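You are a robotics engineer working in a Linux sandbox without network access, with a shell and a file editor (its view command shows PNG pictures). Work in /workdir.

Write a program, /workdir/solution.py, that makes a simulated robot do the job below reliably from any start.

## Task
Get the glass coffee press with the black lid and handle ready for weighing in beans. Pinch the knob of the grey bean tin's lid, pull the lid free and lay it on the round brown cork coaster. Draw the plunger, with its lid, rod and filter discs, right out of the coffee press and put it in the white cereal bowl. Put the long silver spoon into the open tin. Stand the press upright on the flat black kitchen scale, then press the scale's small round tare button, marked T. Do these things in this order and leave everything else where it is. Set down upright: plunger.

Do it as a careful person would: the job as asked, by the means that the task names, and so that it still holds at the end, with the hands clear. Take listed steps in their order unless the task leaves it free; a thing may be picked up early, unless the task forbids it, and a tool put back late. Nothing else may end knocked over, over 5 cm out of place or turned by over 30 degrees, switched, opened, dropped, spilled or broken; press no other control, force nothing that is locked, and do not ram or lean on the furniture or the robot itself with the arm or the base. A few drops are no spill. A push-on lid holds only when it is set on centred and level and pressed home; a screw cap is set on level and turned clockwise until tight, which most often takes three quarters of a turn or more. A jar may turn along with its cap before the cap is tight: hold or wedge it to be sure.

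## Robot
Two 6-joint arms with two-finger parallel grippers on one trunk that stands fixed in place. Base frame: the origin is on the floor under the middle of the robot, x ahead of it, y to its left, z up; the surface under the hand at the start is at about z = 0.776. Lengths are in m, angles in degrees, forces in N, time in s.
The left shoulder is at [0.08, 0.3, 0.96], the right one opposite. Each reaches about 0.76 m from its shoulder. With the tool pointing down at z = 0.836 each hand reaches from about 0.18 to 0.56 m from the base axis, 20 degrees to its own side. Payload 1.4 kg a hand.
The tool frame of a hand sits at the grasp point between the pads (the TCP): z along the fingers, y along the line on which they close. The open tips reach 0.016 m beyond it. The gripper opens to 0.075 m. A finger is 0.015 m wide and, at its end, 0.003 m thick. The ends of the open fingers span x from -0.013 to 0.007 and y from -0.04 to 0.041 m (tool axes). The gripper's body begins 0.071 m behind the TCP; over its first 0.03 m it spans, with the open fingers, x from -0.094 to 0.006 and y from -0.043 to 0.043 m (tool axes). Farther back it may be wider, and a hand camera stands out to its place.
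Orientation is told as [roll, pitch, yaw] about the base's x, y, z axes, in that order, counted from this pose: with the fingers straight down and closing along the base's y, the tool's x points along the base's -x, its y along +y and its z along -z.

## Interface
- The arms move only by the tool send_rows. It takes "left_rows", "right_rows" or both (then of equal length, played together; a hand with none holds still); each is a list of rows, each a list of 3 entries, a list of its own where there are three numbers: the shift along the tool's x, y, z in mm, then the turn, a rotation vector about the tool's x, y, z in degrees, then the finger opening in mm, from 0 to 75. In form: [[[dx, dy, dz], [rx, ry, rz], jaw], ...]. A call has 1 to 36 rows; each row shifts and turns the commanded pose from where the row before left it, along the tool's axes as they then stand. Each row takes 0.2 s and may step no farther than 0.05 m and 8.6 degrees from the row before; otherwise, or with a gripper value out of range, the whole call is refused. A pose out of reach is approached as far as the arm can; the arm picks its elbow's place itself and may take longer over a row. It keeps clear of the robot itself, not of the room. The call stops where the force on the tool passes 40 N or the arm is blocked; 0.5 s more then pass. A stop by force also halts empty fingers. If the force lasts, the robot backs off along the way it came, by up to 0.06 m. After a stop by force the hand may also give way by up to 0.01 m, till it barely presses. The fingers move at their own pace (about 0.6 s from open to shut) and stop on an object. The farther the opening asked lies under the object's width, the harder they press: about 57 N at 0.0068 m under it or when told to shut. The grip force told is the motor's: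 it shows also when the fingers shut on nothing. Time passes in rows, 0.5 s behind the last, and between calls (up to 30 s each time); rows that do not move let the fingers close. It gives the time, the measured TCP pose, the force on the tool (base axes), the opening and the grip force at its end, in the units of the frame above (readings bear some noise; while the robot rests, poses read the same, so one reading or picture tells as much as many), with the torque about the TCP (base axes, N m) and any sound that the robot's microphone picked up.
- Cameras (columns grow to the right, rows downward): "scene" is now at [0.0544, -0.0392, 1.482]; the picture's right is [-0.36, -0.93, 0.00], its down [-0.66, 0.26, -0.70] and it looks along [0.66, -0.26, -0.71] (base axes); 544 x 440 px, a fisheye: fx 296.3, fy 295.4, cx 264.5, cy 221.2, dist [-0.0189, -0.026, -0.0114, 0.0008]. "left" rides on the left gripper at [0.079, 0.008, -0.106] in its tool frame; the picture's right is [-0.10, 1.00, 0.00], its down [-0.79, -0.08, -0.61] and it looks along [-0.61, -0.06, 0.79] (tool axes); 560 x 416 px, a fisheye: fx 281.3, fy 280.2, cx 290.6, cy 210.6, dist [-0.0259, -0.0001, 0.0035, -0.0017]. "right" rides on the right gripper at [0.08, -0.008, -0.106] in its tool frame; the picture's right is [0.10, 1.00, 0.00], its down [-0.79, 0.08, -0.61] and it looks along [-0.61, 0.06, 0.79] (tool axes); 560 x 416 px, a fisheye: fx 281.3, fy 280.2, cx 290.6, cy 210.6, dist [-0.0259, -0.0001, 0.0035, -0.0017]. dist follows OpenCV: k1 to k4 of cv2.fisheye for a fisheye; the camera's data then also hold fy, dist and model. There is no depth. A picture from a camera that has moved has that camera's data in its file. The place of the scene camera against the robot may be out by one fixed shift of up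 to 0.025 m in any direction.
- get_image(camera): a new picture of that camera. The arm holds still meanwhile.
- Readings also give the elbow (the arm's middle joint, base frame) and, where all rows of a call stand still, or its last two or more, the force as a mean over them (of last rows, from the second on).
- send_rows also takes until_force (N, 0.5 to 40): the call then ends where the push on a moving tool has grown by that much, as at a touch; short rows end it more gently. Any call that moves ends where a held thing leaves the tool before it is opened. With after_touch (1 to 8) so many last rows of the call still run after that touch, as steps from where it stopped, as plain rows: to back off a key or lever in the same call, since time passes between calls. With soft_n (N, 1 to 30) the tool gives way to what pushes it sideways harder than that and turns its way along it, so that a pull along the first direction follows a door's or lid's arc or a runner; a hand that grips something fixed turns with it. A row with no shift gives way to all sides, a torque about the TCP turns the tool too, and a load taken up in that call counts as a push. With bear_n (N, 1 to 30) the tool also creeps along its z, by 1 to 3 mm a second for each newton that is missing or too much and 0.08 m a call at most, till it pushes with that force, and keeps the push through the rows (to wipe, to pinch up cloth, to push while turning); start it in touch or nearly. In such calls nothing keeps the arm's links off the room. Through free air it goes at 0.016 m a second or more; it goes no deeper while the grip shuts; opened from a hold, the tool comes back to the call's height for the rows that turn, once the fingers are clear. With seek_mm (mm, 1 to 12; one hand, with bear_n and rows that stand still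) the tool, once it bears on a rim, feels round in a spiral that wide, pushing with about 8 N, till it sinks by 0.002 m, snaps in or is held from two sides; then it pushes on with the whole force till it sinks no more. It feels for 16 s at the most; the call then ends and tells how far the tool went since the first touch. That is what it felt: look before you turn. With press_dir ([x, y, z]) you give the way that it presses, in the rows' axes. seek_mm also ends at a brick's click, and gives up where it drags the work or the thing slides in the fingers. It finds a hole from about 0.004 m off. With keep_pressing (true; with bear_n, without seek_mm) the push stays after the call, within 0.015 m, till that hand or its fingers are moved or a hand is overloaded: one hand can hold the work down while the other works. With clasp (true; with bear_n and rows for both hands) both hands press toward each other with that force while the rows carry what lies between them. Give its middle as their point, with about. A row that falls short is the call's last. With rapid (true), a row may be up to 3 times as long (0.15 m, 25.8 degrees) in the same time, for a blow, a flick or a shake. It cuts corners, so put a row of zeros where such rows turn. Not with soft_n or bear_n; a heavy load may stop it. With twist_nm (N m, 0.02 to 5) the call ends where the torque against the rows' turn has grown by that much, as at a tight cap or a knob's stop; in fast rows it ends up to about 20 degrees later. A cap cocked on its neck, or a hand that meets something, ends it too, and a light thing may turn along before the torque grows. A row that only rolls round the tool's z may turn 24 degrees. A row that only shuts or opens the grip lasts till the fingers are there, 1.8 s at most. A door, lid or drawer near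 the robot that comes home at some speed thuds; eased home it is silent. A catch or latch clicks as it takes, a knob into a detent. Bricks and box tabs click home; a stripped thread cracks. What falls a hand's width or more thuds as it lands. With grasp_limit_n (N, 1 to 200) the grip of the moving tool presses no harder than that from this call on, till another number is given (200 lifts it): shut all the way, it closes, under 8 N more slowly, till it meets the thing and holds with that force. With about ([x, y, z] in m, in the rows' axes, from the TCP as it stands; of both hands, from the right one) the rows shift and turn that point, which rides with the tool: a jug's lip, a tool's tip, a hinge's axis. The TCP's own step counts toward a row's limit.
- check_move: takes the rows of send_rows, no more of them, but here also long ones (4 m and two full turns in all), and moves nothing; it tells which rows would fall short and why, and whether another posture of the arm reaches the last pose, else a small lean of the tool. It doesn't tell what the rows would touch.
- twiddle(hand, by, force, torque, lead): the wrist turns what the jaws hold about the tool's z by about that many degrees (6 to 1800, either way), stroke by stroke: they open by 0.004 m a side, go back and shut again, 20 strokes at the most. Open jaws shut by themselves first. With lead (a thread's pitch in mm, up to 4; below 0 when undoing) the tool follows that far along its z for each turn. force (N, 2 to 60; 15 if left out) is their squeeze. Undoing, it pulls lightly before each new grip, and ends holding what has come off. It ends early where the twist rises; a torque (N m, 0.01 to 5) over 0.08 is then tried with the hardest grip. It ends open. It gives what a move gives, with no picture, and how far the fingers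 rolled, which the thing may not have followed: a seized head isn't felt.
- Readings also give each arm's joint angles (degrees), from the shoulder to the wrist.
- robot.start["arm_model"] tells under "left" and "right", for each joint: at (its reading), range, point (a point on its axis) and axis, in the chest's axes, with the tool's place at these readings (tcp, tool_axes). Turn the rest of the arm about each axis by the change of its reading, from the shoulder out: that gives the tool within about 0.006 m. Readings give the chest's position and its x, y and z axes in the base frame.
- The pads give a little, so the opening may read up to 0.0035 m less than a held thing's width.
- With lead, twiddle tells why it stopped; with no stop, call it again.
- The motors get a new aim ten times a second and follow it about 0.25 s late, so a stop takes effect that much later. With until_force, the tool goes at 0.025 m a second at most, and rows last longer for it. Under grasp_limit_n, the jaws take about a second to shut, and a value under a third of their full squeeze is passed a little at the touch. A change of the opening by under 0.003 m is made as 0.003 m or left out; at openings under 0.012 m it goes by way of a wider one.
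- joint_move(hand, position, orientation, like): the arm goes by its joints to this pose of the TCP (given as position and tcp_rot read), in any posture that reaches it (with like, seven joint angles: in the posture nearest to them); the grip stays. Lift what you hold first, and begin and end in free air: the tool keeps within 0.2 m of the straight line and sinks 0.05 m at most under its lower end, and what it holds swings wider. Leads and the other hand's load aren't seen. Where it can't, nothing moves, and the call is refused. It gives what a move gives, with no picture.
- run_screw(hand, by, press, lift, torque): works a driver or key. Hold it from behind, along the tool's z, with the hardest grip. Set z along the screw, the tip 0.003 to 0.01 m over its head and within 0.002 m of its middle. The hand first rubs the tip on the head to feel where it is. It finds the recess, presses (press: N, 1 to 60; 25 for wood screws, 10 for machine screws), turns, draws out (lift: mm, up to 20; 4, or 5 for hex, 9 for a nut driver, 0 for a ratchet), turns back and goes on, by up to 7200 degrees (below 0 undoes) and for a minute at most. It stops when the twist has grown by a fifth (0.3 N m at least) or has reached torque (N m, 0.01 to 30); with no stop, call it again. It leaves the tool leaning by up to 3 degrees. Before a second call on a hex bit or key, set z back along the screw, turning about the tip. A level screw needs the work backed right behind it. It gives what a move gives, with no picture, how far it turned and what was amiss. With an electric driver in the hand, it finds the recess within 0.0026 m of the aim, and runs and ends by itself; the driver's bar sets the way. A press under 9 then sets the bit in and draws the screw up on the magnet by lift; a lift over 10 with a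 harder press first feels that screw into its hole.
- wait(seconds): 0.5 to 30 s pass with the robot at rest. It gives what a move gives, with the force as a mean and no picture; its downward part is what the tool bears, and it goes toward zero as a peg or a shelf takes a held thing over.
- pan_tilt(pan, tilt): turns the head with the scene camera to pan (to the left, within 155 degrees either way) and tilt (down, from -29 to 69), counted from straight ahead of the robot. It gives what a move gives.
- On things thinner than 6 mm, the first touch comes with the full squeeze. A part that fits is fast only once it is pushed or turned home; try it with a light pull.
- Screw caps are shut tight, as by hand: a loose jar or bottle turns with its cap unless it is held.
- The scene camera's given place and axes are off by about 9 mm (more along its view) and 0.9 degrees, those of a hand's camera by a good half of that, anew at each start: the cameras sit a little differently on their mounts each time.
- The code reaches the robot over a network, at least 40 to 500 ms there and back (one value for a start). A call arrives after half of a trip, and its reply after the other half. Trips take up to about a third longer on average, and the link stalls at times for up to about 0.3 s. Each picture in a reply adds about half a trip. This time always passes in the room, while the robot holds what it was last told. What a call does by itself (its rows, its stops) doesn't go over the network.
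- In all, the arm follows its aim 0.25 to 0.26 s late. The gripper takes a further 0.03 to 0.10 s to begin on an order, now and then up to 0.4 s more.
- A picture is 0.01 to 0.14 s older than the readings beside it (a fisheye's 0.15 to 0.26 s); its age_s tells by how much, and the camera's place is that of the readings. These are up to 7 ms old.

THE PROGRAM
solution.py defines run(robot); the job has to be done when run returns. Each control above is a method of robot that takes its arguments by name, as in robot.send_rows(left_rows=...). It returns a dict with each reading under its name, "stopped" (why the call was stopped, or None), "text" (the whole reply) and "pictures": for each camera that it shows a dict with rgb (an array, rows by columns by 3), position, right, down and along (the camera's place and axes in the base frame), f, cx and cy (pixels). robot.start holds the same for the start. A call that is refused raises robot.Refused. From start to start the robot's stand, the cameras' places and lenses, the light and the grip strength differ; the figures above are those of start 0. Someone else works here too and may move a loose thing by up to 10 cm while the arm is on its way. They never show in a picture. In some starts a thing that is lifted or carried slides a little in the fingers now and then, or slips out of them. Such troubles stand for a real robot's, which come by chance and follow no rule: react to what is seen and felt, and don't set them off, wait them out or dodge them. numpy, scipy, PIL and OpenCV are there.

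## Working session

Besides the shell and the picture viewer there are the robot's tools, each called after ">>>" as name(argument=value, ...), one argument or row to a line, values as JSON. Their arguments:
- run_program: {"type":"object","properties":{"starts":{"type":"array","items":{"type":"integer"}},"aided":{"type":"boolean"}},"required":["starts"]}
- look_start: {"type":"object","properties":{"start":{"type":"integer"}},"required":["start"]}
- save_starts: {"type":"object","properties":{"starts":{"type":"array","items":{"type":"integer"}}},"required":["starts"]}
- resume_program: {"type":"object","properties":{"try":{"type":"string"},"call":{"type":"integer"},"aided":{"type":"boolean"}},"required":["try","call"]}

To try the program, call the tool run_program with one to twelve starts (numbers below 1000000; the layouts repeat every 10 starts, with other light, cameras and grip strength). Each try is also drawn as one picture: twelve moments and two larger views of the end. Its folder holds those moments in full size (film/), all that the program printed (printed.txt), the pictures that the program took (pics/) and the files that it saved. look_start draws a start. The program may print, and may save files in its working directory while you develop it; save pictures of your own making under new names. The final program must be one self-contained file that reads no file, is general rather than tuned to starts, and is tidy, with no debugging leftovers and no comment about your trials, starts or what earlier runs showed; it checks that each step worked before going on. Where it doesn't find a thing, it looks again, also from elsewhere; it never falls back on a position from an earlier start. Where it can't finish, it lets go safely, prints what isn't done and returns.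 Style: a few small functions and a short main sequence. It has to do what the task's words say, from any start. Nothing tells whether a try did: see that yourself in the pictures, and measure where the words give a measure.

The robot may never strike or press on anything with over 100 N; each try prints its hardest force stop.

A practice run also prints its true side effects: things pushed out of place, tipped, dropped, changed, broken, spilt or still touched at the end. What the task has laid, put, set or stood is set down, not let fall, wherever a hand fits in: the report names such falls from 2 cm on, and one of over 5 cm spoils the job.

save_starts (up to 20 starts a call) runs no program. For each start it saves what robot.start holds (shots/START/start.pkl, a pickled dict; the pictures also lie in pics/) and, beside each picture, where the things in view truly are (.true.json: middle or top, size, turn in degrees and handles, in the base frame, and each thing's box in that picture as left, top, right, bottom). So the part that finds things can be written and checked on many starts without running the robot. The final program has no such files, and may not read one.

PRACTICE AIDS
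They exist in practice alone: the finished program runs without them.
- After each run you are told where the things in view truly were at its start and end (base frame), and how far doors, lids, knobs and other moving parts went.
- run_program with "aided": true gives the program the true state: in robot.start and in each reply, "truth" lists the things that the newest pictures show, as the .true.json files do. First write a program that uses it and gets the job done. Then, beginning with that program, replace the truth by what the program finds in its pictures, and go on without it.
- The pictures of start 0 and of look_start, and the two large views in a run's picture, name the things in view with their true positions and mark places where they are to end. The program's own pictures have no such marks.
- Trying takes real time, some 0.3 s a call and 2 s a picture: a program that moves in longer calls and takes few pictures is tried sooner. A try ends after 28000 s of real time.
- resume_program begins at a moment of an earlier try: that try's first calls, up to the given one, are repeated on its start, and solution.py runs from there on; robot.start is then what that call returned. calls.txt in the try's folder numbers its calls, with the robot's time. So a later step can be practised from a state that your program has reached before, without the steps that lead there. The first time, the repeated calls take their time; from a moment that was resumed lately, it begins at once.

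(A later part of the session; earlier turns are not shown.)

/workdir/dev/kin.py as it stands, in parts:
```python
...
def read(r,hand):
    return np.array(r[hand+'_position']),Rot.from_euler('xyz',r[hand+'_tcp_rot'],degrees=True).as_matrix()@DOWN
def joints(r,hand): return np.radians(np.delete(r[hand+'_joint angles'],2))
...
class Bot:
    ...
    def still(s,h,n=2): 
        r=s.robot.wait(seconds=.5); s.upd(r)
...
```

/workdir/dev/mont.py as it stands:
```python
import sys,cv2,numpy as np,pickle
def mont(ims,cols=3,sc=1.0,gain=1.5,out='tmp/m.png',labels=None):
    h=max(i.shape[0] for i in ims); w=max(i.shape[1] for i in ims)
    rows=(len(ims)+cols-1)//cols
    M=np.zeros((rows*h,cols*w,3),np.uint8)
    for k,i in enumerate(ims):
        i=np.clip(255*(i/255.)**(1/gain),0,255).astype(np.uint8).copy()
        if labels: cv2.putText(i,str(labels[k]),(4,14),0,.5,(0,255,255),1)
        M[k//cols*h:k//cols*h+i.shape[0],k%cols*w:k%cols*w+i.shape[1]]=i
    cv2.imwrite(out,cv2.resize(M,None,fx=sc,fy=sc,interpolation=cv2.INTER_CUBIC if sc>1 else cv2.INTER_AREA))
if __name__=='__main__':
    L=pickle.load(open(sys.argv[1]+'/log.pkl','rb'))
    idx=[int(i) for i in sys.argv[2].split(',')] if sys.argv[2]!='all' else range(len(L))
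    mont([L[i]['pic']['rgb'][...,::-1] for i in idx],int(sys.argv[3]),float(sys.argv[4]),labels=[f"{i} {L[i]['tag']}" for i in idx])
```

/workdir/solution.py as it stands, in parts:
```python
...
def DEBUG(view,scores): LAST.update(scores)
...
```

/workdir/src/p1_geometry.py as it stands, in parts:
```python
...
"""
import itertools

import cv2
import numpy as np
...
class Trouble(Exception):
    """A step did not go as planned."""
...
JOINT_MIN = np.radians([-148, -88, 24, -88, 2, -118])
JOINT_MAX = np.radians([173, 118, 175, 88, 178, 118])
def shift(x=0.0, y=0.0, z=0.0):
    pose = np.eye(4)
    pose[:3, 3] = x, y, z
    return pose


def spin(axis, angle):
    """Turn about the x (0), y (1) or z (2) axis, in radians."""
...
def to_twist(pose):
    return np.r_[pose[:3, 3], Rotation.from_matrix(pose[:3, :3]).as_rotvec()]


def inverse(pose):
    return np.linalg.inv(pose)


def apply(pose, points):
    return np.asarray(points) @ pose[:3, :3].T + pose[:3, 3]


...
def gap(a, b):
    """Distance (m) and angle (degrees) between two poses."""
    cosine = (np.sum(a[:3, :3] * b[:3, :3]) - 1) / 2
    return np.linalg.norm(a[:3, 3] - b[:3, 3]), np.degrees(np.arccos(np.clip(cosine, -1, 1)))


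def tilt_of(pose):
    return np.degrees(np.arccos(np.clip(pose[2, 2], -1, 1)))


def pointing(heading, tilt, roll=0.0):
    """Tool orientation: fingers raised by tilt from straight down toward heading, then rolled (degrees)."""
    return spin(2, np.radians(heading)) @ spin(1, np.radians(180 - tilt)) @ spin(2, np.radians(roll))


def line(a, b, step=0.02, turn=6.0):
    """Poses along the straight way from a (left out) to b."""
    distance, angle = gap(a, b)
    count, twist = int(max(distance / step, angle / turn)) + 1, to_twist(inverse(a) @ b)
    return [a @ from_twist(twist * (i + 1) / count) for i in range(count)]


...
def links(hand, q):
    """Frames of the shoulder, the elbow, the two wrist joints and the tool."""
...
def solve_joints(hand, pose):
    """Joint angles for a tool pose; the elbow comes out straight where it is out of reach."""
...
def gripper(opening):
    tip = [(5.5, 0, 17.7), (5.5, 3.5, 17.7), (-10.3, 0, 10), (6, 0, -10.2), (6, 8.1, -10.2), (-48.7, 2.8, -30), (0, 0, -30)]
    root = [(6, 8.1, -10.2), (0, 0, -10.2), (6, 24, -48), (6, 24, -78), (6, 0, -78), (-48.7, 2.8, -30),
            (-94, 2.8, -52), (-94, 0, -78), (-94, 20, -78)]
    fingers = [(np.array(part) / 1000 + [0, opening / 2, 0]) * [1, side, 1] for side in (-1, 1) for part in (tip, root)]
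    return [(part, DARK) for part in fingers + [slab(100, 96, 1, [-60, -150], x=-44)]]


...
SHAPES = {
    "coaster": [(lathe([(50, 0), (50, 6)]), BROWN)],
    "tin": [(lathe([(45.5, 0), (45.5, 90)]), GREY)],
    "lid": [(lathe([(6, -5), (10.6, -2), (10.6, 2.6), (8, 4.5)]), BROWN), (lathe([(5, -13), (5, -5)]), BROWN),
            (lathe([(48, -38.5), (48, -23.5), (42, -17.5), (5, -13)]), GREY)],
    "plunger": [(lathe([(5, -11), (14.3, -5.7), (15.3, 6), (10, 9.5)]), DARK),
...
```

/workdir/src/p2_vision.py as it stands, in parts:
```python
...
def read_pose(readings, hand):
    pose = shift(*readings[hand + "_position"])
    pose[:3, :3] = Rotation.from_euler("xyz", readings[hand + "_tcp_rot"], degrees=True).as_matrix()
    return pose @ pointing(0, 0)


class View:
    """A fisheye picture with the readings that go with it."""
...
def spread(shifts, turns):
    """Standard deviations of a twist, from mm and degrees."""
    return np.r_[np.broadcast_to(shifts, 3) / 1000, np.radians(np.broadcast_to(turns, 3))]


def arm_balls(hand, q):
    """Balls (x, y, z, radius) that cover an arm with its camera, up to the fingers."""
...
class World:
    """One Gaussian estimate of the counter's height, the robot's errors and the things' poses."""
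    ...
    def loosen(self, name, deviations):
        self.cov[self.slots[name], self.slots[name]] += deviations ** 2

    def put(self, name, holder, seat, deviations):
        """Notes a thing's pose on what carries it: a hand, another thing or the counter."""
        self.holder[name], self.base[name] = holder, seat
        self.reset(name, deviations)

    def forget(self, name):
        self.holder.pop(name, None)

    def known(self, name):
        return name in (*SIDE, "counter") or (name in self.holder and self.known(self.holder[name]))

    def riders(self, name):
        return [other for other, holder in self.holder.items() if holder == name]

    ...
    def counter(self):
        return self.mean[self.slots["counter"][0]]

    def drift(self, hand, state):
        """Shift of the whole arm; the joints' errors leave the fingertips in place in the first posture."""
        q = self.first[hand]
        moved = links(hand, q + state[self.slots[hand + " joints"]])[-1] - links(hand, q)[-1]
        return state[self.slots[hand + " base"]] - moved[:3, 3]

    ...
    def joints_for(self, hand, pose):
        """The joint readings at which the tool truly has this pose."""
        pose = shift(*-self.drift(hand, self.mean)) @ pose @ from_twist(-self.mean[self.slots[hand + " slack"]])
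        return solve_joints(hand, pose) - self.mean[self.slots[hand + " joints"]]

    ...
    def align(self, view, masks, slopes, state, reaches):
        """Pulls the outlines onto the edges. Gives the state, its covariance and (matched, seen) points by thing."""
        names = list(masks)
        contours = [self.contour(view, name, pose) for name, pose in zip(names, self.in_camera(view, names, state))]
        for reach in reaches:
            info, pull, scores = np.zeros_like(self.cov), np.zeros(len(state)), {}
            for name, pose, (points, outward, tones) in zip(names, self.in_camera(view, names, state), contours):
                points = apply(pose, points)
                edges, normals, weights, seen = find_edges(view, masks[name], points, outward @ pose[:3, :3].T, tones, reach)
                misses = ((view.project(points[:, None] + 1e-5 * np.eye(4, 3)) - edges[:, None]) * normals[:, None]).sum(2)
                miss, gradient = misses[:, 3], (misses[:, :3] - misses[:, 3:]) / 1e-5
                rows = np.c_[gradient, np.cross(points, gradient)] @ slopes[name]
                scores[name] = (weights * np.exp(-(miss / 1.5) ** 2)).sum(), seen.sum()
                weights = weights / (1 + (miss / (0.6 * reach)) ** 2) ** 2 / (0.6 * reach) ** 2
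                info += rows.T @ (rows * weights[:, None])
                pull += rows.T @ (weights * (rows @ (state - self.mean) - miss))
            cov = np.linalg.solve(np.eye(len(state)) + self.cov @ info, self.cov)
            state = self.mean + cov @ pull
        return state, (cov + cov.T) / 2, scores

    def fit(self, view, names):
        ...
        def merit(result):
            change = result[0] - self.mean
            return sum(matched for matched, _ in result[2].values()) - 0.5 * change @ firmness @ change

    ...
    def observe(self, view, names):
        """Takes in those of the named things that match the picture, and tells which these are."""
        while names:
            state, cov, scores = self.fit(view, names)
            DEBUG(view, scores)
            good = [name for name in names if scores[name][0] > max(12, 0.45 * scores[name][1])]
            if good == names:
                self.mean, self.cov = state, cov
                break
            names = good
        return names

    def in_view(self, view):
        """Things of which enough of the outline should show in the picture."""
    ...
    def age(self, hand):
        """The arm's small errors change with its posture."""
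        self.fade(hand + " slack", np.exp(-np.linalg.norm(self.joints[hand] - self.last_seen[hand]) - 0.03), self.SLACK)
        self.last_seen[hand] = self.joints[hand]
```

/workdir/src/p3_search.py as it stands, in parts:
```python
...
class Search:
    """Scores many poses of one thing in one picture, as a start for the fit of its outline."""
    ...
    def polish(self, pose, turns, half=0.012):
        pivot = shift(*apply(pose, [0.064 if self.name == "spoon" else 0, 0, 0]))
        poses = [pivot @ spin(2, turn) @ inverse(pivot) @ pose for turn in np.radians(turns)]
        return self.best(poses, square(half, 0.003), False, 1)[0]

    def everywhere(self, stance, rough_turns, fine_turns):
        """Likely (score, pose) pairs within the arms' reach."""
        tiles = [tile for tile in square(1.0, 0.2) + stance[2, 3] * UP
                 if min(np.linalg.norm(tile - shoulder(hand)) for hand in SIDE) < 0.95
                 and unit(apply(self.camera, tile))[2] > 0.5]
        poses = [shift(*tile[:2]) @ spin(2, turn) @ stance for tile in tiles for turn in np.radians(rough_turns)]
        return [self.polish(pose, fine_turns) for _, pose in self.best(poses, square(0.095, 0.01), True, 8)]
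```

```bash
cd /workdir && python3 - <<'EOF'
s=open('src/p2_vision.py').read()
s=s.replace('''                scores[name] = (weights * np.exp(-(miss / 1.5) ** 2)).sum(), seen.sum()
''','''                hits = weights * np.exp(-(miss / 1.5) ** 2)
                weakest = min((hits[tones == tone].sum() + 2) / (seen[tones == tone].sum() + 2) for tone in set(tones))
                scores[name] = hits.sum(), seen.sum(), weakest
''')
s=s.replace("and (matched, seen) points by thing.\"\"\"","and for each thing\n        its matched points, its points in view and the matched share of its weakest tone.\"\"\"")
s=s.replace("sum(matched for matched, _ in result[2].values())","sum(score[0] for score in result[2].values())")
s=s.replace('''            DEBUG(view, scores)
            good = [name for name in names if scores[name][0] > max(12, 0.45 * scores[name][1])]
''','''            good = [name for name, (hits, seen, weakest) in scores.items() if hits > max(12, 0.45 * seen) and weakest > 0.3]
''')
open('src/p2_vision.py','w').write(s)
s=open('src/p1_geometry.py').read()
s=s.replace("import itertools\n","import itertools\nfrom dataclasses import dataclass\n")
open('src/p1_geometry.py','w').write(s)
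EOF
cat >> src/p3_search.py <<'EOF'


SEATED = spread(1.0, 0.3)
NESTS = {"lid": ("tin", shift(z=0.115)), "plunger": ("press", shift(z=0.215))}
FOOT = {"lid": 0.039, "plunger": 0.193}
TURNS = {"press": ([0], range(0, 360, 8)), "scale": (range(0, 360, 12), range(-8, 9, 2)), "spoon": ([0, 60, 120], range(0, 360, 3))}


def sliding(name, distance):
    """Doubt about a thing that may have slid by some mm on what it stands on."""
    return spread([distance, distance, 0.05], [0.01, 0.01, distance / 2 if name in TURNS else 0.01])


def locate(world, view, name):
    """Looks for a thing all over the counter, and notes it if it is found."""
    stance = shift(z=world.counter + FOOT.get(name, 0))
    found = Search(world, view, name).everywhere(stance, *TURNS.get(name, ([0], [0])))
    others = [world.pose(other) for other in world.things]
    near = [(score, pose) for score, pose in found if min((gap(pose, other)[0] for other in others), default=0) < 0.45]
    for score, pose in sorted(near, key=lambda pair: -pair[0])[:2]:
        if score > (0.12 if name == "spoon" else 0.3):
            world.put(name, "counter", shift(z=-world.counter) @ pose, sliding(name, 15))
            if name == "spoon" or name in world.observe(view, [name, *(set(world.riders(name)) - {"spoon"})]):
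                return
            world.forget(name)


def follow_spoon(world, view):
    """Refines the place of the lying spoon, and tells whether it is still there."""
    score, pose = Search(world, view, "spoon").polish(world.pose("spoon"), np.arange(-12, 12.1, 1.5), 0.021)
    if score > 0.12:
        world.put("spoon", "counter", shift(z=-world.counter) @ pose, sliding("spoon", 3))
    return score > 0.12
EOF
cat > src/p4_plan.py <<'EOF'


# ---------------------------------------------------------------- planning

STANDOFF = 0.045


def cylinder(points):
    """The upright cylinder (x, y, radius, bottom, top) around some points."""
    low, high = points.min(0), points.max(0)
    middle = (low + high)[:2] / 2
    return [*middle, np.linalg.norm(points[:, :2] - middle, axis=1).max(), low[2], high[2]]


class Space:
    """Where one arm can go, past the counter and all things but the spared ones."""

    def __init__(self, world, hand, opening, spared=()):
        self.world, self.hand = world, hand
        self.offsets, self.drift = world.mean[world.slots[hand + " joints"]], world.drift(hand, world.mean)
        held = world.riders(hand)
        self.cylinders = np.array([[0, 0, 9, 0, world.counter]] + [
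            cylinder(apply(world.pose(name), points))
            for name in set(world.things) - {*held, *spared} for points, _ in SHAPES[name]])
        fingers = [(a + b) / 2 for points, _ in gripper(opening / 1000)[:4]
                   for a, b in itertools.combinations_with_replacement(points, 2)]
        self.points = np.vstack(fingers + [apply(world.seat(name), points[::4]) for name in held for points, _ in SHAPES[name]])

    def clearance(self, q):
        points = apply(links(self.hand, q + self.offsets)[-1], self.points)
        balls = np.vstack([arm_balls(self.hand, q + self.offsets) + [0, 0, 0, 0.006], np.pad(points, ((0, 0), (0, 1)))])
        centres = balls[:, None, :3] + self.drift
        beside = np.linalg.norm(centres[..., :2] - self.cylinders[:, :2], axis=2) - self.cylinders[:, 2]
        beyond = np.maximum(self.cylinders[:, 3] - centres[..., 2], centres[..., 2] - self.cylinders[:, 4])
        distances = np.where(np.minimum(beside, beyond) > 0, np.hypot(beside, beyond), np.maximum(beside, beyond))
        return (distances - balls[:, 3:]).min()

    def cost(self, poses):
        """How awkward the worst of these tool poses is; infinite if one can't be taken."""
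        worst = 0.0
        for pose in poses:
            q = solve_joints(self.hand, shift(*-self.drift) @ pose) - self.offsets
            room = np.minimum(q - JOINT_MIN, JOINT_MAX - q).min()
            if room < 0 or (clearance := self.clearance(q)) < -0.001:
                return np.inf
            worst = max(worst, 3 * np.exp(-room / 0.15) + np.exp(-clearance / 0.01) + 0.6 * np.cos(q[4]) ** 2 + 0.1 * q[5] ** 2)
        return worst

    def route(self, start, goal):
        """The shortest joint path that keeps clear, by way of raised postures if need be."""
        def detours(q):
            pose = links(self.hand, q)[-1]
            raised = [solve_joints(self.hand, shift(z=height) @ pose) for height in (0.04, 0.08, 0.14, 0.22)]
            leaning = [q - np.radians([0, angle, 0, 0, 0, 0]) for angle in (8, 16, 30)]
            return [q, *np.clip(raised + leaning, JOINT_MIN, JOINT_MAX)]

        paths = sorted(([start, a, b, goal] for a in detours(start) for b in detours(goal)),
                       key=lambda path: np.linalg.norm(np.diff(path, axis=0), axis=1).sum())
        at_ends = min(self.clearance(start), self.clearance(goal)) - 0.002
        for needed, path in itertools.product((0.025, 0.008), paths):
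            steps = [q for a, b in zip(path, path[1:]) for q in np.linspace(a, b, int(np.ceil(abs(b - a).max() / 0.05)) + 1)[1:]]
            if all(self.clearance(q) > min(needed, at_ends) for q in steps):
                return path[1:]
        raise Trouble(f"no free way for the {self.hand} arm")


@dataclass
class Chore:
    """Moving one thing to its place."""
    thing: str
    place: str
    grips: list      # (cost, the tool's pose on the thing)
    seats: list      # (cost, the thing's pose on its place)
    opening: int     # mm, before and after the grip
    widths: tuple    # least and most opening (m) of a good grip
    rise: float      # lift that frees the thing
    hover: float     # height from which it is lowered
    weight: float    # N
    leeway: float    # how far from its seat it may end


def backed(pose, distance=STANDOFF):
    return pose @ shift(z=-distance)


def best_seat(space, chore, grip):
    """The easiest way to set the thing down with this grip: (cost, seat)."""
    place, options = space.world.pose(chore.place), []
    for cost, seat in chore.seats:
        tool = place @ seat @ grip
        options.append((cost + space.cost([tool, shift(z=chore.hover) @ tool, backed(tool)]), seat))
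    return min(options, key=lambda option: option[0])


def best_grip(world, chore, failed):
    """The hand and grip that suit both picking up and setting down, unlike those that have failed."""
    options, least, best = [], np.inf, None
    for hand in SIDE:
        space = Space(world, hand, 1000 * chore.widths[0], [chore.thing, world.holder[chore.thing], chore.place])
        for cost, grip in chore.grips:
            tool = world.pose(chore.thing) @ grip
            cost += sum(0.5 for other, old in failed if other == hand and gap(old, grip)[1] < 15)
            options.append((cost + space.cost([tool, backed(tool), shift(z=chore.rise) @ tool]), space, grip))
    for cost, space, grip in sorted(options, key=lambda option: option[0]):
        if cost < least - 0.3 and (total := cost + best_seat(space, chore, grip)[0]) < least:
            least, best = total, (space.hand, grip)
    if best is None:
        raise Trouble(f"no arm reaches both the {chore.thing} and the {chore.place}")
    return best
EOF
cat > src/p5_rig.py <<'EOF'


# ---------------------------------------------------------------- moving and looking

STIFFNESS = np.array([80, 80, 80, 10.5, 10.5, 10.5])  # N m for each radian that a joint gives way
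FRICTION = np.radians([0.22, 0.6, 0.45, 0.55, 0.35, 0.35])  # how far a joint trails its aim
SLOW, STEADY, BRISK = 0.007, 0.018, 0.035  # m a row
PARKINGS = np.radians([[-50, -14, 98, 66, 90, 0], [10, -45, 100, 85, 90, 0], [-110, -14, 98, 66, 90, 0]])


class Rig:
    """Drives the robot in true poses, making up for its soft joints."""

    def __init__(self, robot):
        self.robot, self.readings, self.world = robot, robot.start, World(robot.start)
        self.aim = dict(self.world.joints)
        self.jaw = dict.fromkeys(SIDE, 75)
        self.load = dict.fromkeys(SIDE, (0.0, np.zeros(3)))

    def call(self, control, **arguments):
        try:
            self.readings = getattr(self.robot, control)(**arguments)
        except self.robot.Refused as refusal:
            raise Trouble(f"{control} was refused: {refusal}") from refusal
        self.world.joints = {hand: solve_joints(hand, read_pose(self.readings, hand)) for hand in SIDE}

    def sag(self, hand, q):
        """What has to be added to the joints' aims for them to bear the hand's load."""
        weight, point = self.load[hand]
        heights = np.array([apply(links(hand, q + step)[-1], point)[2] for step in 1e-5 * np.eye(7, 6)])
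        return weight * (heights[:6] - heights[6]) / 1e-5 / STIFFNESS

    def play(self, hand, aims, rest=0):
        """Sends one row for each of these joint aims, and then some rows that stand still."""
        aims = [self.aim[hand], *np.clip(aims, JOINT_MIN - np.radians([0, 0, 5, 0, 0, 0]), JOINT_MAX)]
        poses = [links(hand, q)[-1] for q in aims + aims[-1:] * rest]
        twists = [to_twist(inverse(a) @ b) for a, b in zip(poses, poses[1:])]
        rows = [[(1000 * twist[:3]).tolist(), np.degrees(twist[3:]).tolist(), self.jaw[hand]] for twist in twists]
        for first in range(0, len(rows), 36):
            self.call("send_rows", **{hand + "_rows": rows[first:first + 36]})
            stop = self.readings["stopped"] or next((key for key in self.readings if "out of reach" in key), None)
            if stop:
                self.aim[hand] = self.world.joints[hand] + self.sag(hand, self.world.joints[hand])
                raise Trouble(stop)
        self.aim[hand] = aims[-1]

    def follow(self, hand, path, pace):
        """Goes along a joint path, with the aims ahead of it by the friction and the sag."""
        q, aims = self.world.joints[hand], []
        lead = np.clip(self.aim[hand] - self.sag(hand, q) - q, -2.5 * FRICTION, 2.5 * FRICTION)
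        for goal in path:
            marks = [links(hand, mark)[-1] for mark in np.linspace(q, goal, 9)]
            count = 8 * np.max([np.divide(gap(a, b), (pace, 6.0)) for a, b in zip(marks, marks[1:])])
            for step in np.diff(np.linspace(q, goal, int(np.ceil(count - 0.01)) + 1), axis=0):
                q, lead = q + step, lead + np.clip(FRICTION * np.sign(step) - lead, -2 * abs(step), 2 * abs(step))
                aims.append(q + lead + self.sag(hand, q))
        if aims:
            self.play(hand, [(self.aim[hand] + aims[0]) / 2, *aims], rest=1)

    def nudge(self, hand, change):
        count = int(abs(change).max() / 0.025) + 2
        self.play(hand, np.linspace(self.aim[hand], self.aim[hand] + change, count)[1:], rest=1)

    def move(self, hand, pose, pace=SLOW):
        """Moves the tool in a straight line."""
        path = [self.world.joints_for(hand, mark) for mark in line(self.world.pose(hand), pose, 0.9 * pace)]
        self.follow(hand, path, pace)

    def settle(self, hand, pose):
        """Corrects what is left of the way to a pose in free air."""
        for _ in range(3):
            if gap(self.world.pose(hand), pose)[0] > 0.003:
                self.nudge(hand, np.clip(self.world.joints_for(hand, pose) - self.world.joints[hand], -0.03, 0.03))

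    def bear(self, hand, weight, point=None):
        """Takes up a weight (N; below zero it presses down) at a point of the tool's frame."""
        q = self.world.joints[hand]
        before = self.sag(hand, q)
        self.load[hand] = weight, self.load[hand][1] if point is None else point
        self.nudge(hand, self.sag(hand, q) - before)

    def set_jaw(self, hand, opening):
        self.jaw[hand] = opening
        self.play(hand, [self.aim[hand]], rest=3)
        return self.readings[hand + "_width"]

    def travel(self, hand, goal):
        route = Space(self.world, hand, self.jaw[hand]).route(self.world.joints[hand], goal)
        self.follow(hand, route, STEADY if self.world.riders(hand) else BRISK)

    def swing(self, hand, posture):
        """Folds an empty arm up, high over the counter, and only then turns it to a folded posture."""
        if abs(self.world.joints[hand] - posture).max() > 0.05:
            self.travel(hand, np.r_[self.world.joints[hand][0], posture[1:]])
            pose = links(hand, posture)[-1]
            angles = Rotation.from_matrix((pose @ inverse(pointing(0, 0)))[:3, :3]).as_euler("xyz", degrees=True)
            self.call("joint_move", hand=hand, position=pose[:3, 3].tolist(), orientation=angles.tolist(),
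                      like=np.insert(np.degrees(posture), 2, 0).tolist())
            self.aim[hand] = posture

    def reach(self, hand, pose):
        """Takes the tool to a pose by any free way."""
        goal = np.clip(self.world.joints_for(hand, pose), JOINT_MIN, JOINT_MAX)
        if not self.world.riders(hand) and abs(goal[0] - self.world.joints[hand][0]) > 0.4:
            self.swing(hand, np.r_[goal[0], PARKINGS[0][1:]])
        self.travel(hand, goal)

    def picture(self, camera):
        return View(camera, self.robot.get_image(camera=camera)["pictures"][camera], self.readings)

    def look(self, camera, wanted):
        """Refines all that a camera shows. Gives the view, and for each wanted thing in it whether it is in place."""
        world, view = self.world, self.picture(camera)
        if camera in SIDE:
            world.age(camera)
            if self.jaw[camera]:
                world.observe(view, [camera])
        shown = world.in_view(view)
        seen = world.observe(view, shown)
        for name in wanted:
            if name in shown and name not in seen:
                world.loosen(name, sliding(name, 8))
                seen = seen + world.observe(view, [name])
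        return view, {name: name in seen for name in wanted if name in shown}
EOF
cat > src/p6_job.py <<'EOF'


# ---------------------------------------------------------------- the job

SOLIDS = ("press", "scale", "tin", "coaster", "bowl")
HEADINGS = range(0, 360, 15)
BUTTON = np.array([0.055, -0.086, 0.020])
FINGERTIP = np.array([0.003, 0.0, 0.0165])


def all_round(seat, step=10):
    return [spin(2, np.radians(turn)) @ seat for turn in range(0, 360, step)]


def spoon_grip(pitch, lean):
    """Across the raised middle of the handle, with the fingertips just off the counter."""
    grip = shift(-0.012, 0, 0.013) @ spin(0, np.radians(lean)) @ pointing(180, pitch) @ shift(0.001)
    lowest = min(apply(grip, points)[:, 2].min() for points, _ in gripper(0.009)[:4])
    return backed(grip, (lowest - 0.001) / grip[2, 2])


LID = Chore("lid", "coaster",
            grips=[(abs(tilt - 25) / 60, pointing(heading, tilt) @ shift(0.0015, 0, -0.007))
                   for heading in HEADINGS for tilt in range(15, 70, 10)],
            seats=[(0, seat) for seat in all_round(shift(z=0.006 + FOOT["lid"]))],
            opening=50, widths=(0.015, 0.026), rise=0.045, hover=0.03, weight=0.7, leeway=0.025)
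PLUNGER = Chore("plunger", "bowl",
                grips=[(abs(tilt - 55) / 60, pointing(heading, tilt) @ shift(0.004))
                       for heading in HEADINGS for tilt in range(35, 100, 10)],
                seats=[(0, seat) for seat in all_round(shift(z=0.0145 + FOOT["plunger"]))],
                opening=60, widths=(0.023, 0.035), rise=0.178, hover=0.075, weight=1.3, leeway=0.035)
SPOON = Chore("spoon", "tin",
              grips=[((pitch / 30) ** 2 + (lean / 30) ** 2, spoon_grip(pitch, lean))
                     for pitch in range(-20, 21, 10) for lean in range(-50, 51, 5)],
              seats=[(abs(roll) / 100, seat) for roll in (-30, 0, 30) for seat in all_round(
                  shift(0.028, 0, 0.012) @ spin(1, np.radians(59)) @ spin(0, np.radians(roll)) @ shift(-0.094, 0, -0.008), 15)],
              opening=32, widths=(0.0012, 0.016), rise=0.03, hover=0.11, weight=0.3, leeway=0.03)
PRESS = Chore("press", "scale",
              grips=[(cost, shift(0.097, 0, height) @ pointing(heading, tilt) @ shift(z=0.002))
                     for heading in (-90, 90) for cost, tilt, height in ((0, 72, 0.083), (0.3, 80, 0.098))],
              seats=[(short * 60 + (abs(turn + 60) < 45), shift(0, 0.018 - short, 0.018) @ spin(2, np.radians(turn)))
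                     for short in (0, 0.01, 0.02) for turn in range(-180, 180, 10)],
              opening=44, widths=(0.009, 0.022), rise=0.045, hover=0.025, weight=4.1, leeway=0.02)


def survey(rig, wanted):
    """Makes sure where these things are, from other sides and with the arms elsewhere if need be."""
    world = rig.world
    for parking, glance in itertools.product(PARKINGS, (0, 50, -50)):
        for hand in SIDE:
            if not world.riders(hand):
                rig.swing(hand, parking)
        x, y, _ = sum((world.pose(name)[:3, 3] for name in world.things), np.array([0.01, 0, 0]))
        rig.call("pan_tilt", pan=float(np.clip(np.degrees(np.arctan2(y, x)) + glance, -150, 150)), tilt=52)
        view, in_place = rig.look("scene", [name for name in SOLIDS if world.holder.get(name) == "counter"])
        for name in wanted:
            if not in_place.get(name, True):
                world.forget(name)
        for name in wanted:
            if name not in world.holder:
                locate(world, view, name)
        if all(map(world.known, wanted)):
            return
    raise Trouble("can't find the " + " or the ".join(name for name in wanted if not world.known(name)))


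def confirm(rig, cameras, name):
    """Looks at a thing again, and gives it up if it isn't where it was."""
    world, verdicts = rig.world, []
    for camera in cameras:
        view, in_place = rig.look(camera, [name])
        verdicts += [follow_spoon(world, view)] if name == "spoon" else in_place.values()
    if verdicts and not any(verdicts):
        world.forget(name)
        raise Trouble(f"the {name} isn't where it was")


def close_in(rig, hand, name, grip):
    """Nears a tool pose on a thing, looking at the thing on the way."""
    world = rig.world
    stand = name if world.holder[name] == "counter" else world.holder[name]
    space = Space(world, hand, rig.jaw[hand])
    far = [distance for distance in (0.13, 0.1, 0.075) if space.cost([backed(world.pose(name) @ grip, distance)]) < 3]
    for distance in (*far[:1], STANDOFF):
        rig.reach(hand, backed(world.pose(name) @ grip, distance))
        world.loosen(stand, sliding(stand, 2))
        confirm(rig, [hand], stand)


def let_go(rig, hand, opening):
    """Takes the strain off the arm, opens the fingers and backs away."""
    rig.load[hand] = 0.0, np.zeros(3)
    rig.nudge(hand, rig.world.joints[hand] - rig.aim[hand])
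    rig.set_jaw(hand, opening)
    rig.move(hand, backed(rig.world.pose(hand)))


def pick_up(rig, chore, failed):
    world, name = rig.world, chore.thing
    hand, grip = best_grip(world, chore, failed)
    failed.append((hand, grip))
    rig.jaw[hand] = chore.opening
    close_in(rig, hand, name, grip)
    tool = world.pose(name) @ grip
    rig.move(hand, tool)
    rig.settle(hand, tool)
    if not chore.widths[0] < rig.set_jaw(hand, 0) < chore.widths[1]:
        let_go(rig, hand, chore.opening)
        raise Trouble(f"missed the {name}")
    tool = world.pose(hand)
    world.put(name, hand, inverse(tool) @ world.pose(name), spread(2, 1.5))
    rig.bear(hand, chore.weight, world.seat(name)[:3, 3])
    rig.move(hand, shift(z=chore.rise) @ tool)
    rig.look(hand, [name])


def set_down(rig, chore):
    world, name = rig.world, chore.thing
    hand = world.holder[name]
    cost, seat = best_seat(Space(world, hand, 0, [chore.place]), chore, inverse(world.seat(name)))
    if cost == np.inf:
        raise Trouble(f"the {chore.place} is out of reach")

    def above(height):
        return shift(z=height) @ world.pose(chore.place) @ seat @ inverse(world.seat(name))

    rig.reach(hand, above(chore.hover))
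    world.loosen(name, spread(2, 1.5))
    confirm(rig, [hand, "scene"], chore.place)
    rig.move(hand, above(0.012))
    rig.settle(hand, above(0.012))
    rig.move(hand, above(-0.003))
    rig.bear(hand, 0.0)
    world.put(name, chore.place, seat, spread([4, 4, 1], [1, 1, 3]))
    let_go(rig, hand, chore.opening)
    rig.look(hand, [name])


def transfer(rig, chore, failed):
    survey(rig, [*SOLIDS, chore.thing] if not rig.world.things else [chore.thing, chore.place] + [name for name in SOLIDS if not rig.world.known(name)])
    if rig.world.holder[chore.thing] not in SIDE:
        pick_up(rig, chore, failed)
    set_down(rig, chore)


def tare(rig, chore, failed):
    world = rig.world
    survey(rig, ["scale"])
    spaces = {hand: Space(world, hand, 0, ["scale"]) for hand in SIDE}
    touches = [(abs(tilt - 30) / 60, shift(*BUTTON) @ pointing(heading, tilt) @ shift(*-FINGERTIP))
               for heading in HEADINGS for tilt in range(15, 56, 5)]
    scale = world.pose("scale")
    cost, hand, touch = min(((cost + spaces[hand].cost([scale @ touch, backed(scale @ touch)]), hand, touch)
                             for hand in SIDE for cost, touch in touches), key=lambda option: option[0])
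    if cost == np.inf:
        raise Trouble("the tare button is out of reach")
    rig.jaw[hand] = 0
    close_in(rig, hand, "scale", touch)
    for force in (3, 7):
        tool = world.pose("scale") @ touch
        rig.move(hand, shift(z=0.01) @ tool)
        rig.settle(hand, shift(z=0.01) @ tool)
        rig.move(hand, shift(z=-0.003) @ tool)
        rig.bear(hand, -force, FINGERTIP)
        rig.picture(hand)
        rig.bear(hand, 0.0)
        rig.move(hand, shift(z=0.01) @ backed(tool))
        rig.look(hand, ["scale"])


def run(robot):
    rig = Rig(robot)
    for name, (holder, seat) in NESTS.items():
        rig.world.put(name, holder, seat, SEATED)
    for hand in SIDE:
        rig.move(hand, shift(z=0.15) @ rig.world.pose(hand) @ spin(1, -0.2), BRISK)
    for step, chore in ((transfer, LID), (transfer, PLUNGER), (transfer, SPOON), (transfer, PRESS), (tare, None)):
        failed = []
        for _ in range(3):
            try:
                step(rig, chore, failed)
                break
            except Trouble as trouble:
                print("TROUBLE", trouble)
        else:
            return
    survey(rig, [])
EOF
cat > dev/debug.py <<'EOF'

# ================= development layer (not part of the final program)
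import sys, pickle, time, traceback
np.set_printoptions(suppress=True,linewidth=200)
_LOG=[]; _TRUTH={}; _SC={}; _NP=[0]; _R=[None]
_TN=dict(tin='bean tin',coaster='coaster',bowl='cereal bowl',scale='kitchen scale',spoon='spoon',lid='lid',plunger='plunger',press='coffee press')
_TP=dict(tin=[0,0,.045],coaster=[0,0,.003],bowl=[0,0,.034],scale=[0,0,.009],spoon=[0,0,.008],lid=[0,0,-.017],plunger=[0,0,-.092],press=[.027,0,.0865])
def _err(w,n):
    t=_TRUTH.get(_TN[n])
    if not t or not w.known(n): return ''
    P=w.pose(n); e=np.round((apply(P,_TP[n])-t['centre'])*1000).astype(int)
    y=' y%d'%((np.degrees(np.arctan2(P[1,0],P[0,0]))-t['yaw']+180)%360-180) if n in TURNS else ''
    tl=' t%.0f/%d'%(tilt_of(P),t.get('tilt',0)) if tilt_of(P)>1.5 or t.get('tilt',0)>1 else ''
    return '(%d,%d,%d%s%s)'%(*e,y,tl)
class _Spy:
    def __init__(s,robot):
        s.r=robot; s.Refused=robot.Refused; s.start=robot.start; s.note('start',{},s.start)
    def note(s,c,a,r):
        for x in r.get('truth') or []: _TRUTH[x['name']]=x
        _LOG.append((c,a,r,dict(_TRUTH)))
        if c=='get_image': _NP[0]+=1
        ex={k:v for k,v in r.items() if k=='heard' or 'reach' in k or (k=='stopped' and v)}
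        if ex: print('    !!',len(_LOG)-1,ex)
    def __getattr__(s,c):
        def f(**a):
            r=getattr(s.r,c)(**a); s.note(c,a,r); return r
        return f
def _wrap(owner,name,after,before=None):
    old=owner[name] if isinstance(owner,dict) else getattr(owner,name)
    def f(*a,**k):
        if before: before(*a,**k)
        r=old(*a,**k); after(r,*a,**k); return r
    if isinstance(owner,dict): owner[name]=f
    else: setattr(owner,name,f)
def _fmt(w): return ' '.join(f'{k}:{a/max(b,1):.2f}/{b}'+(f'w{c:.2f}' if c<.45 else '')+(_err(w,k) if k in _TN else '') for k,(a,b,c) in _SC.items())
def _show(tag):
    def f(r,s,h,pose=None,*a,**k):
        w=s.world; R=s.readings; P=w.pose(h)
        e='err %s %.1f'%(np.round((P-pose)[:3,3]*1000).astype(int),gap(P,pose)[1]) if np.shape(pose)==(4,4) else pose
        print('    .',tag,len(_LOG)-1,h[0],R['time_s'],e,'lag',np.round(np.degrees(w.joints[h]-s.aim[h]),1),'Fz',R[h+'_force'][2],'w',R[h+'_width'],'q',np.round(np.degrees(w.joints[h])).astype(int))
    return f
_wrap(World,'fit',lambda r,*a:_SC.update(r[2]))
_wrap(Rig,'look',lambda r,s,c,*a:print('  look',_NP[0]-1,c,_fmt(s.world),'MISSING' if False in r[1].values() else ''),lambda *a:_SC.clear())
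for _n in ('move','settle','reach','bear','set_jaw'): _wrap(Rig,_n,_show(_n))
_wrap(Search,'everywhere',lambda r,s,*a:print('    search',s.name,[(round(float(x),2),np.round(p[:2,3],2).tolist()) for x,p in sorted(r,key=lambda x:-x[0])[:3]]))
_wrap(Search,'polish',lambda r,*a:_R.__setitem__(0,r))
_G=globals()
_wrap(_G,'locate',lambda r,w,v,n,*a:print('  locate',n,w.known(n),_fmt(w),_err(w,n) if n=='spoon' else ''),lambda *a:_SC.clear())
_wrap(_G,'follow_spoon',lambda r,w,v:print('  spoon %.2f'%_R[0][0],_err(w,'spoon')))
_wrap(_G,'best_grip',lambda r,w,c,f:print('GRIP',c.thing,r[0],'z',np.round(r[1][:3,2],2),'cpu %.0f'%time.process_time()))
_wrap(_G,'let_go',lambda r,s,*a:print('  released',*[n+_err(s.world,n) for n in s.world.things]))
_run=run
def run(robot):
    out=sys.stdout
    if not hasattr(robot,'replay'): sys.stdout=open('out.txt','w',buffering=1)
    try: _run(_Spy(robot))
    except Exception: print(traceback.format_exc())
    finally:
        print('END cpu %.0f'%time.process_time()); sys.stdout=out
        if not hasattr(robot,'replay'): pickle.dump(_LOG,open('log.pkl','wb'))
EOF
cat > dev/pics.py <<'EOF'
import sys,pickle
sys.path.insert(0,'/workdir/dev')
from mont import mont
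L=[(a['camera'],r) for c,a,r,t in pickle.load(open(sys.argv[1]+'/log.pkl','rb')) if c=='get_image']
idx=[int(i) for i in sys.argv[2].split(',')] if sys.argv[2]!='all' else range(len(L))
mont([L[i][1]['pictures'][L[i][0]]['rgb'][...,::-1] for i in idx],int(sys.argv[3]),float(sys.argv[4]),labels=[f"{i} {L[i][0]}" for i in idx])
EOF
cat src/p*.py dev/debug.py > solution.py && python3 -c "import solution"
```

```text
(no output)
```

>>> run_program(
  starts=[3,5],
  aided=true,
)

```text
start 3: the program ran to its end; ended at 111 s after 62 calls; force stops 0; side effects: none; picture: runs/012_start3/film.png
truly, at the start (base frame, m): bean tin middle [0.472, 0.111, 0.814], turned -96.0 degrees; plunger middle [0.451, -0.108, 0.892], turned -96.0 degrees; cereal bowl middle [0.463, -0.29, 0.803], turned -96.0 degrees; spoon middle [0.564, 0.233, 0.777], turned -96.0 degrees; coffee press middle [0.448, -0.135, 0.855], turned -96.0 degrees; kitchen scale pan top [0.694, -0.062, 0.787], turned -96.0 degrees; kitchen scale tare button middle [0.585, -0.106, 0.788], slid to -0.0 (shut 0.0, open 0.002); coaster middle [0.399, 0.239, 0.772], turned -96.0 degrees; lid middle [0.472, 0.111, 0.867], turned -96.0 degrees; mug middle [0.438, -0.539, 0.816], turned -156.0 degrees; top cutlery unit drawer middle [0.517, -0.44, 0.649], slid to 0.0 (shut 0.0, open 0.437); kettle middle [0.651, -0.472, 0.882], turned -116.0 degrees; kettle lid middle [0.664, -0.447, 0.983], turned to -0.0 degrees (shut 0.0, open 82.0); kettle base middle [0.665, -0.444, 0.78], turned -116.0 degrees; kitchen scale middle [0.676, -0.06, 0.778], turned -96.0 degrees; second cutlery unit drawer middle [0.517, -0.44, 0.52], slid to 0.0 (shut 0.0, open 0.437)
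truly, at the end (base frame, m): bean tin middle [0.472, 0.11, 0.814], turned -96.0 degrees; plunger middle [0.463, -0.29, 0.885], turned -120.0 degrees; cereal bowl middle [0.463, -0.29, 0.803], turned -96.0 degrees; spoon middle [0.564, 0.233, 0.777], turned -96.0 degrees; coffee press middle [0.448, -0.135, 0.855], turned -96.0 degrees; kitchen scale pan top [0.694, -0.062, 0.787], turned -96.0 degrees; kitchen scale tare button middle [0.585, -0.106, 0.788], slid to -0.0 (shut 0.0, open 0.002); mug middle [0.438, -0.539, 0.816], turned -156.0 degrees; mug middle [0.36, -0.72, 0.816], turned -96.0 degrees; microwave door middle [0.444, -0.82, 0.91], turned to 0.0 degrees (shut 0.0, open 100.0); kettle switch middle [0.554, -0.452, 0.807], turned to 0.0 degrees (shut 0.0, open 14.0); lid middle [0.403, 0.24, 0.796], turned -75.0 degrees; coaster middle [0.4, 0.238, 0.772], turned -96.0 degrees; kettle lid middle [0.664, -0.447, 0.983], turned to -0.0 degrees (shut 0.0, open 82.0)
truly, parts that move: kitchen scale tare button slides from 0 (shut) to 2 (open) mm: -0 at the start, -0 to -0 on the way, -0 at the end; top cutlery unit drawer slides from 0 (shut) to 437 (open) mm: 0 at the start, 0 to 0 on the way, 0 at the end; kettle lid turns from 0 (shut) to 82 (open) degrees: -0 at the start, -0 to -0 on the way, -0 at the end; second cutlery unit drawer slides from 0 (shut) to 437 (open) mm: 0 at the start, 0 to 0 on the way, 0 at the end; microwave door turns from 0 (shut) to 100 (open) degrees: 0 at the start, 0 to 0 on the way, 0 at the end; kettle switch turns from 0 (shut) to 14 (open) degrees: 0 at the start, 0 to 0 on the way, 0 at the end
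err [-1  0 -2] 0.5 lag [ 0.1 -0.5  0.8  0.4  0.2 -0.2] Fz -1.1 w 0.0601 q [ 27  -2 122   3  91   4]
    . set_jaw 41 r 75.7 0 lag [ 0.1 -0.5  0.4  0.5  0.1 -0.2] Fz -0.3 w 0.0297 q [ 27  -2 121   3  91   4]
    . bear 42 r 76.8 1.3 lag [ 0.1 -0.2  0.8  1.7  0.  -0.1] Fz -1.1 w 0.0297 q [ 27  -2 121   3  91   4]
    . move 43 r 83.7 err [ 1  0 -2] 0.5 lag [-0.   0.2  0.5  1.1 -0.2 -0. ] Fz -5.1 w 0.0297 q [27  2 75 45 91  4]
  look 10 right plunger:0.86/112(4,-1,1) tin:0.98/23(3,2,0) 
    . reach 45 r 89.3 err [ 0  0 -1] 0.4 lag [ 0.   1.   0.1  1.6 -0.2  0.3] Fz 0.2 w 0.0297 q [  1 -11 113  21  90   2]
  look 11 right plunger:0.85/113(2,-1,0) scale:0.82/69(2,0,0 y0) 
  look 12 scene lid:0.73/135(4,3,1) plunger:0.61/59(2,0,-1) press:0.82/177(1,-1,0 y0) scale:0.79/97(3,-1,0 y0) tin:0.70/95(4,1,0) bowl:0.83/77(0,-3,0) 
    . move 48 r 93.3 err [ 1  0 -2] 0.4 lag [ 0.1  0.2 -0.1  1.6  0.2  0.6] Fz 0.8 w 0.0297 q [  0  -9 126   7  89   2]
    . settle 48 r 93.3 err [ 1  0 -2] 0.4 lag [ 0.1  0.2 -0.1  1.6  0.2  0.6] Fz 0.8 w 0.0297 q [  0  -9 126   7  89   2]
    . move 49 r 95.0 err [3 1 4] 0.7 lag [-0.1 -0.1 -0.7  1.9 -0.5  0.7] Fz 2.9 w 0.0297 q [  1  -8 128   3  89   2]
    . bear 50 r 96.1 0.0 lag [-0.1 -0.4 -0.9  0.5 -0.7  0.7] Fz 3.2 w 0.0297 q [  0  -8 128   3  89   2]
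    . set_jaw 52 r 98.8 60 lag [-0.  -0.   0.  -0.1 -0.1  0. ] Fz 0.8 w 0.0597 q [  0  -8 128   3  89   2]
    . move 53 r 101.5 err [0 0 0] 0.1 lag [ 0.1  0.7 -0.6 -0.3 -0.   0.1] Fz 1.3 w 0.0597 q [  1 -18 129  12  89   2]
  released lid(4,3,1) plunger(0,-3,-1) press(1,-1,0 y0) scale(3,-1,0 y0) tin(4,1,0) coaster(4,4,0) bowl(0,-3,0)
  look 13 right right:0.92/105 plunger:0.88/117(1,-1,0) press:0.74/75(1,0,1 y0) scale:0.58/76w0.43(3,0,0 y0) bowl:0.91/39(0,-2,0) 
  look 14 scene lid:0.69/135(4,3,1) plunger:0.80/95(2,-2,-1) press:0.82/178(1,-1,1 y0) scale:0.78/96(3,0,0 y0) tin:0.66/95(4,1,0) bowl:0.86/52(0,-2,0) 
    search spoon [(0.3, [0.77, -0.37]), (0.3, [0.77, -0.37]), (0.28, [0.56, 0.01])]
  locate spoon True  (210,-599,0 y-81)
TROUBLE no arm reaches both the spoon and the tin
  look 15 scene lid:0.67/134(4,3,1) plunger:0.81/94(3,-2,-1) press:0.81/175(2,-1,0 y0) scale:0.81/97(4,0,0 y0) tin:0.64/95(4,1,0) bowl:0.81/52(1,-3,0) 
TROUBLE no arm reaches both the spoon and the tin
  look 16 scene lid:0.67/134(4,3,1) plunger:0.82/95(3,-3,-1) press:0.82/175(2,-1,0 y0) scale:0.82/95(4,0,0 y0) tin:0.65/95(4,1,0) bowl:0.79/53(2,-3,0) 
TROUBLE no arm reaches both the spoon and the tin
END cpu 18

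start 5: the program ran to its end; ended at 104 s after 63 calls; force stops 0; side effects: none; picture: runs/012_start5/film.png
truly, at the start (base frame, m): bean tin middle [0.591, -0.162, 0.827], turned -91.0 degrees; plunger middle [0.586, -0.382, 0.905], turned -91.0 degrees; cereal bowl middle [0.612, -0.563, 0.816], turned -91.0 degrees; spoon middle [0.674, -0.034, 0.791], turned -91.0 degrees; coffee press middle [0.585, -0.409, 0.869], turned -91.0 degrees; kitchen scale pan top [0.825, -0.317, 0.8], turned -91.0 degrees; lid middle [0.591, -0.162, 0.88], turned -91.0 degrees; coaster middle [0.508, -0.04, 0.785], turned -91.0 degrees; clear plastic bag middle [0.702, 0.365, 0.783], its own corners [[0.558, 0.511, 0.784], [0.591, 0.188, 0.783], [0.847, 0.214, 0.785], [0.815, 0.537, 0.784]], 100% lying open; kitchen scale middle [0.807, -0.317, 0.791], turned -91.0 degrees; saucer middle [0.64, 0.632, 0.793], turned -11.0 degrees
truly, at the end (base frame, m): bean tin middle [0.591, -0.162, 0.827], turned -91.0 degrees; plunger middle [0.499, -0.655, 0.828], turned -165.0 degrees; cereal bowl middle [0.612, -0.563, 0.816], turned -91.0 degrees; spoon middle [0.674, -0.034, 0.791], turned -91.0 degrees; coffee press middle [0.585, -0.409, 0.869], turned -91.0 degrees; kitchen scale pan top [0.825, -0.317, 0.8], turned -91.0 degrees
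truly, parts that move: kitchen scale tare button slides from 0 (shut) to 2 (open) mm: -0 at the start, -0 to -0 on the way, -0 at the end; kettle switch turns from 0 (shut) to 14 (open) degrees: 0 at the start, 0 to 0 on the way, 0 at the end; kettle lid turns from 0 (shut) to 82 (open) degrees: -0 at the start, -0 to -0 on the way, -0 at the end; top cutlery unit drawer slides from 0 (shut) to 437 (open) mm: 0 at the start, 0 to 0 on the way, 0 at the end
 67.1 err [ 0 -1 -2] 0.3 lag [-0.2 -0.5  0.6  0.4 -0.2 -0.2] Fz -0.2 w 0.0599 q [-10  18 104  -6  83  -3]
    . set_jaw 42 r 68.7 0 lag [-0.2 -0.5  0.6  0.5 -0.2 -0.1] Fz 0.6 w 0.0296 q [-10  18 104  -6  83  -3]
    . bear 43 r 69.7 1.3 lag [-0.1 -0.   0.9  1.5  0.1 -0.1] Fz -2.5 w 0.0296 q [-10  18 104  -6  84  -3]
    . move 44 r 76.2 err [0 0 0] 0.2 lag [ 0.  -0.2  0.8  0.9  0.2  0. ] Fz -4.7 w 0.03 q [-10  20  59  37  83  -3]
  look 10 right plunger:0.87/114(1,3,-1) 
    . reach 46 r 81.4 err [-2 -2  4] 0.7 lag [ 0.1 -0.4 -0.3  2.2 -0.   0.1] Fz 0.2 w 0.03 q [-27  34  65  16  86  -2]
  look 11 right plunger:0.84/114(3,2,0) 
  look 12 scene lid:0.66/133(5,7,-2) plunger:0.98/39(2,2,0) press:0.84/201(6,3,-3 y0) scale:0.77/105(8,2,-2 y0) tin:0.69/95(7,5,-2) bowl:0.63/67(6,-1,-2) 
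    . move 49 r 85.0 err [-1  1  2] 0.4 lag [-0.1 -0.5  0.3  2.   0.3  0. ] Fz 0.6 w 0.03 q [-26  35  79   2  85  -3]
    . settle 49 r 85.0 err [-1  1  2] 0.4 lag [-0.1 -0.5  0.3  2.   0.3  0. ] Fz 0.6 w 0.03 q [-26  35  79   2  85  -3]
    . move 50 r 86.6 err [-1  0 11] 1.1 lag [-0.1 -1.1  0.   1.8 -0.1 -0.1] Fz 2.6 w 0.03 q [-27  35  81  -1  85  -2]
    . bear 51 r 87.8 0.0 lag [-0.1 -1.7 -0.3  0.3 -0.2 -0.1] Fz 4.9 w 0.03 q [-27  35  81  -2  85  -2]
    . set_jaw 53 r 91.3 60 lag [ 0.  -0.1  0.1  0.1  0.   0. ] Fz -0.1 w 0.0599 q [-26  35  81  -1  85  -2]
    . move 54 r 93.9 err [ 0  0 -3] 0.4 lag [ 0.2  0.8 -0.4  0.6  0.3  0.1] Fz -0.5 w 0.0599 q [-27  25  93  -3  84  -2]
  released lid(5,7,-2) plunger(118,91,67 t0/87) press(6,3,-3 y0) scale(8,2,-2 y0) tin(7,5,-2) coaster(5,7,-2) bowl(6,-1,-2)
  look 13 right right:0.91/108 plunger:0.13/128w0.14(119,91,68 t0/87) bowl:0.98/28(7,-1,-2) MISSING
  look 14 scene lid:0.67/133(5,7,-2) plunger:0.37/99w0.38(120,91,68 t0/87) press:0.84/200(7,3,-2 y0) scale:0.76/104(8,2,-2 y0) tin:0.67/95(7,5,-2) bowl:0.90/47(7,-1,-2) 
    search spoon [(0.38, [-0.09, -0.39]), (0.38, [-0.09, -0.39]), (0.35, [0.83, -0.2])]
  locate spoon True  (153,-169,-3 y-95)
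TROUBLE no arm reaches both the spoon and the tin
  look 15 scene lid:0.67/133(5,7,-2) plunger:0.36/99w0.37(120,91,68 t0/87) press:0.85/201(7,3,-2 y0) scale:0.73/89(8,3,-2 y0) tin:0.74/95(7,5,-2) bowl:0.85/48(7,-1,-2) 
TROUBLE no arm reaches both the spoon and the tin
  look 16 scene lid:0.67/133(5,7,-2) plunger:0.35/99w0.37(120,91,68 t0/87) press:0.85/201(7,3,-2 y0) scale:0.71/89(8,3,-2 y0) tin:0.75/95(7,5,-2) bowl:0.85/48(7,-1,-2) 
TROUBLE no arm reaches both the spoon and the tin
END cpu 15
```

```bash
cd /workdir && cat runs/012_start3/out.txt | cut -c1-230
```

```text
cat: runs/012_start3/out.txt: No such file or directory
```

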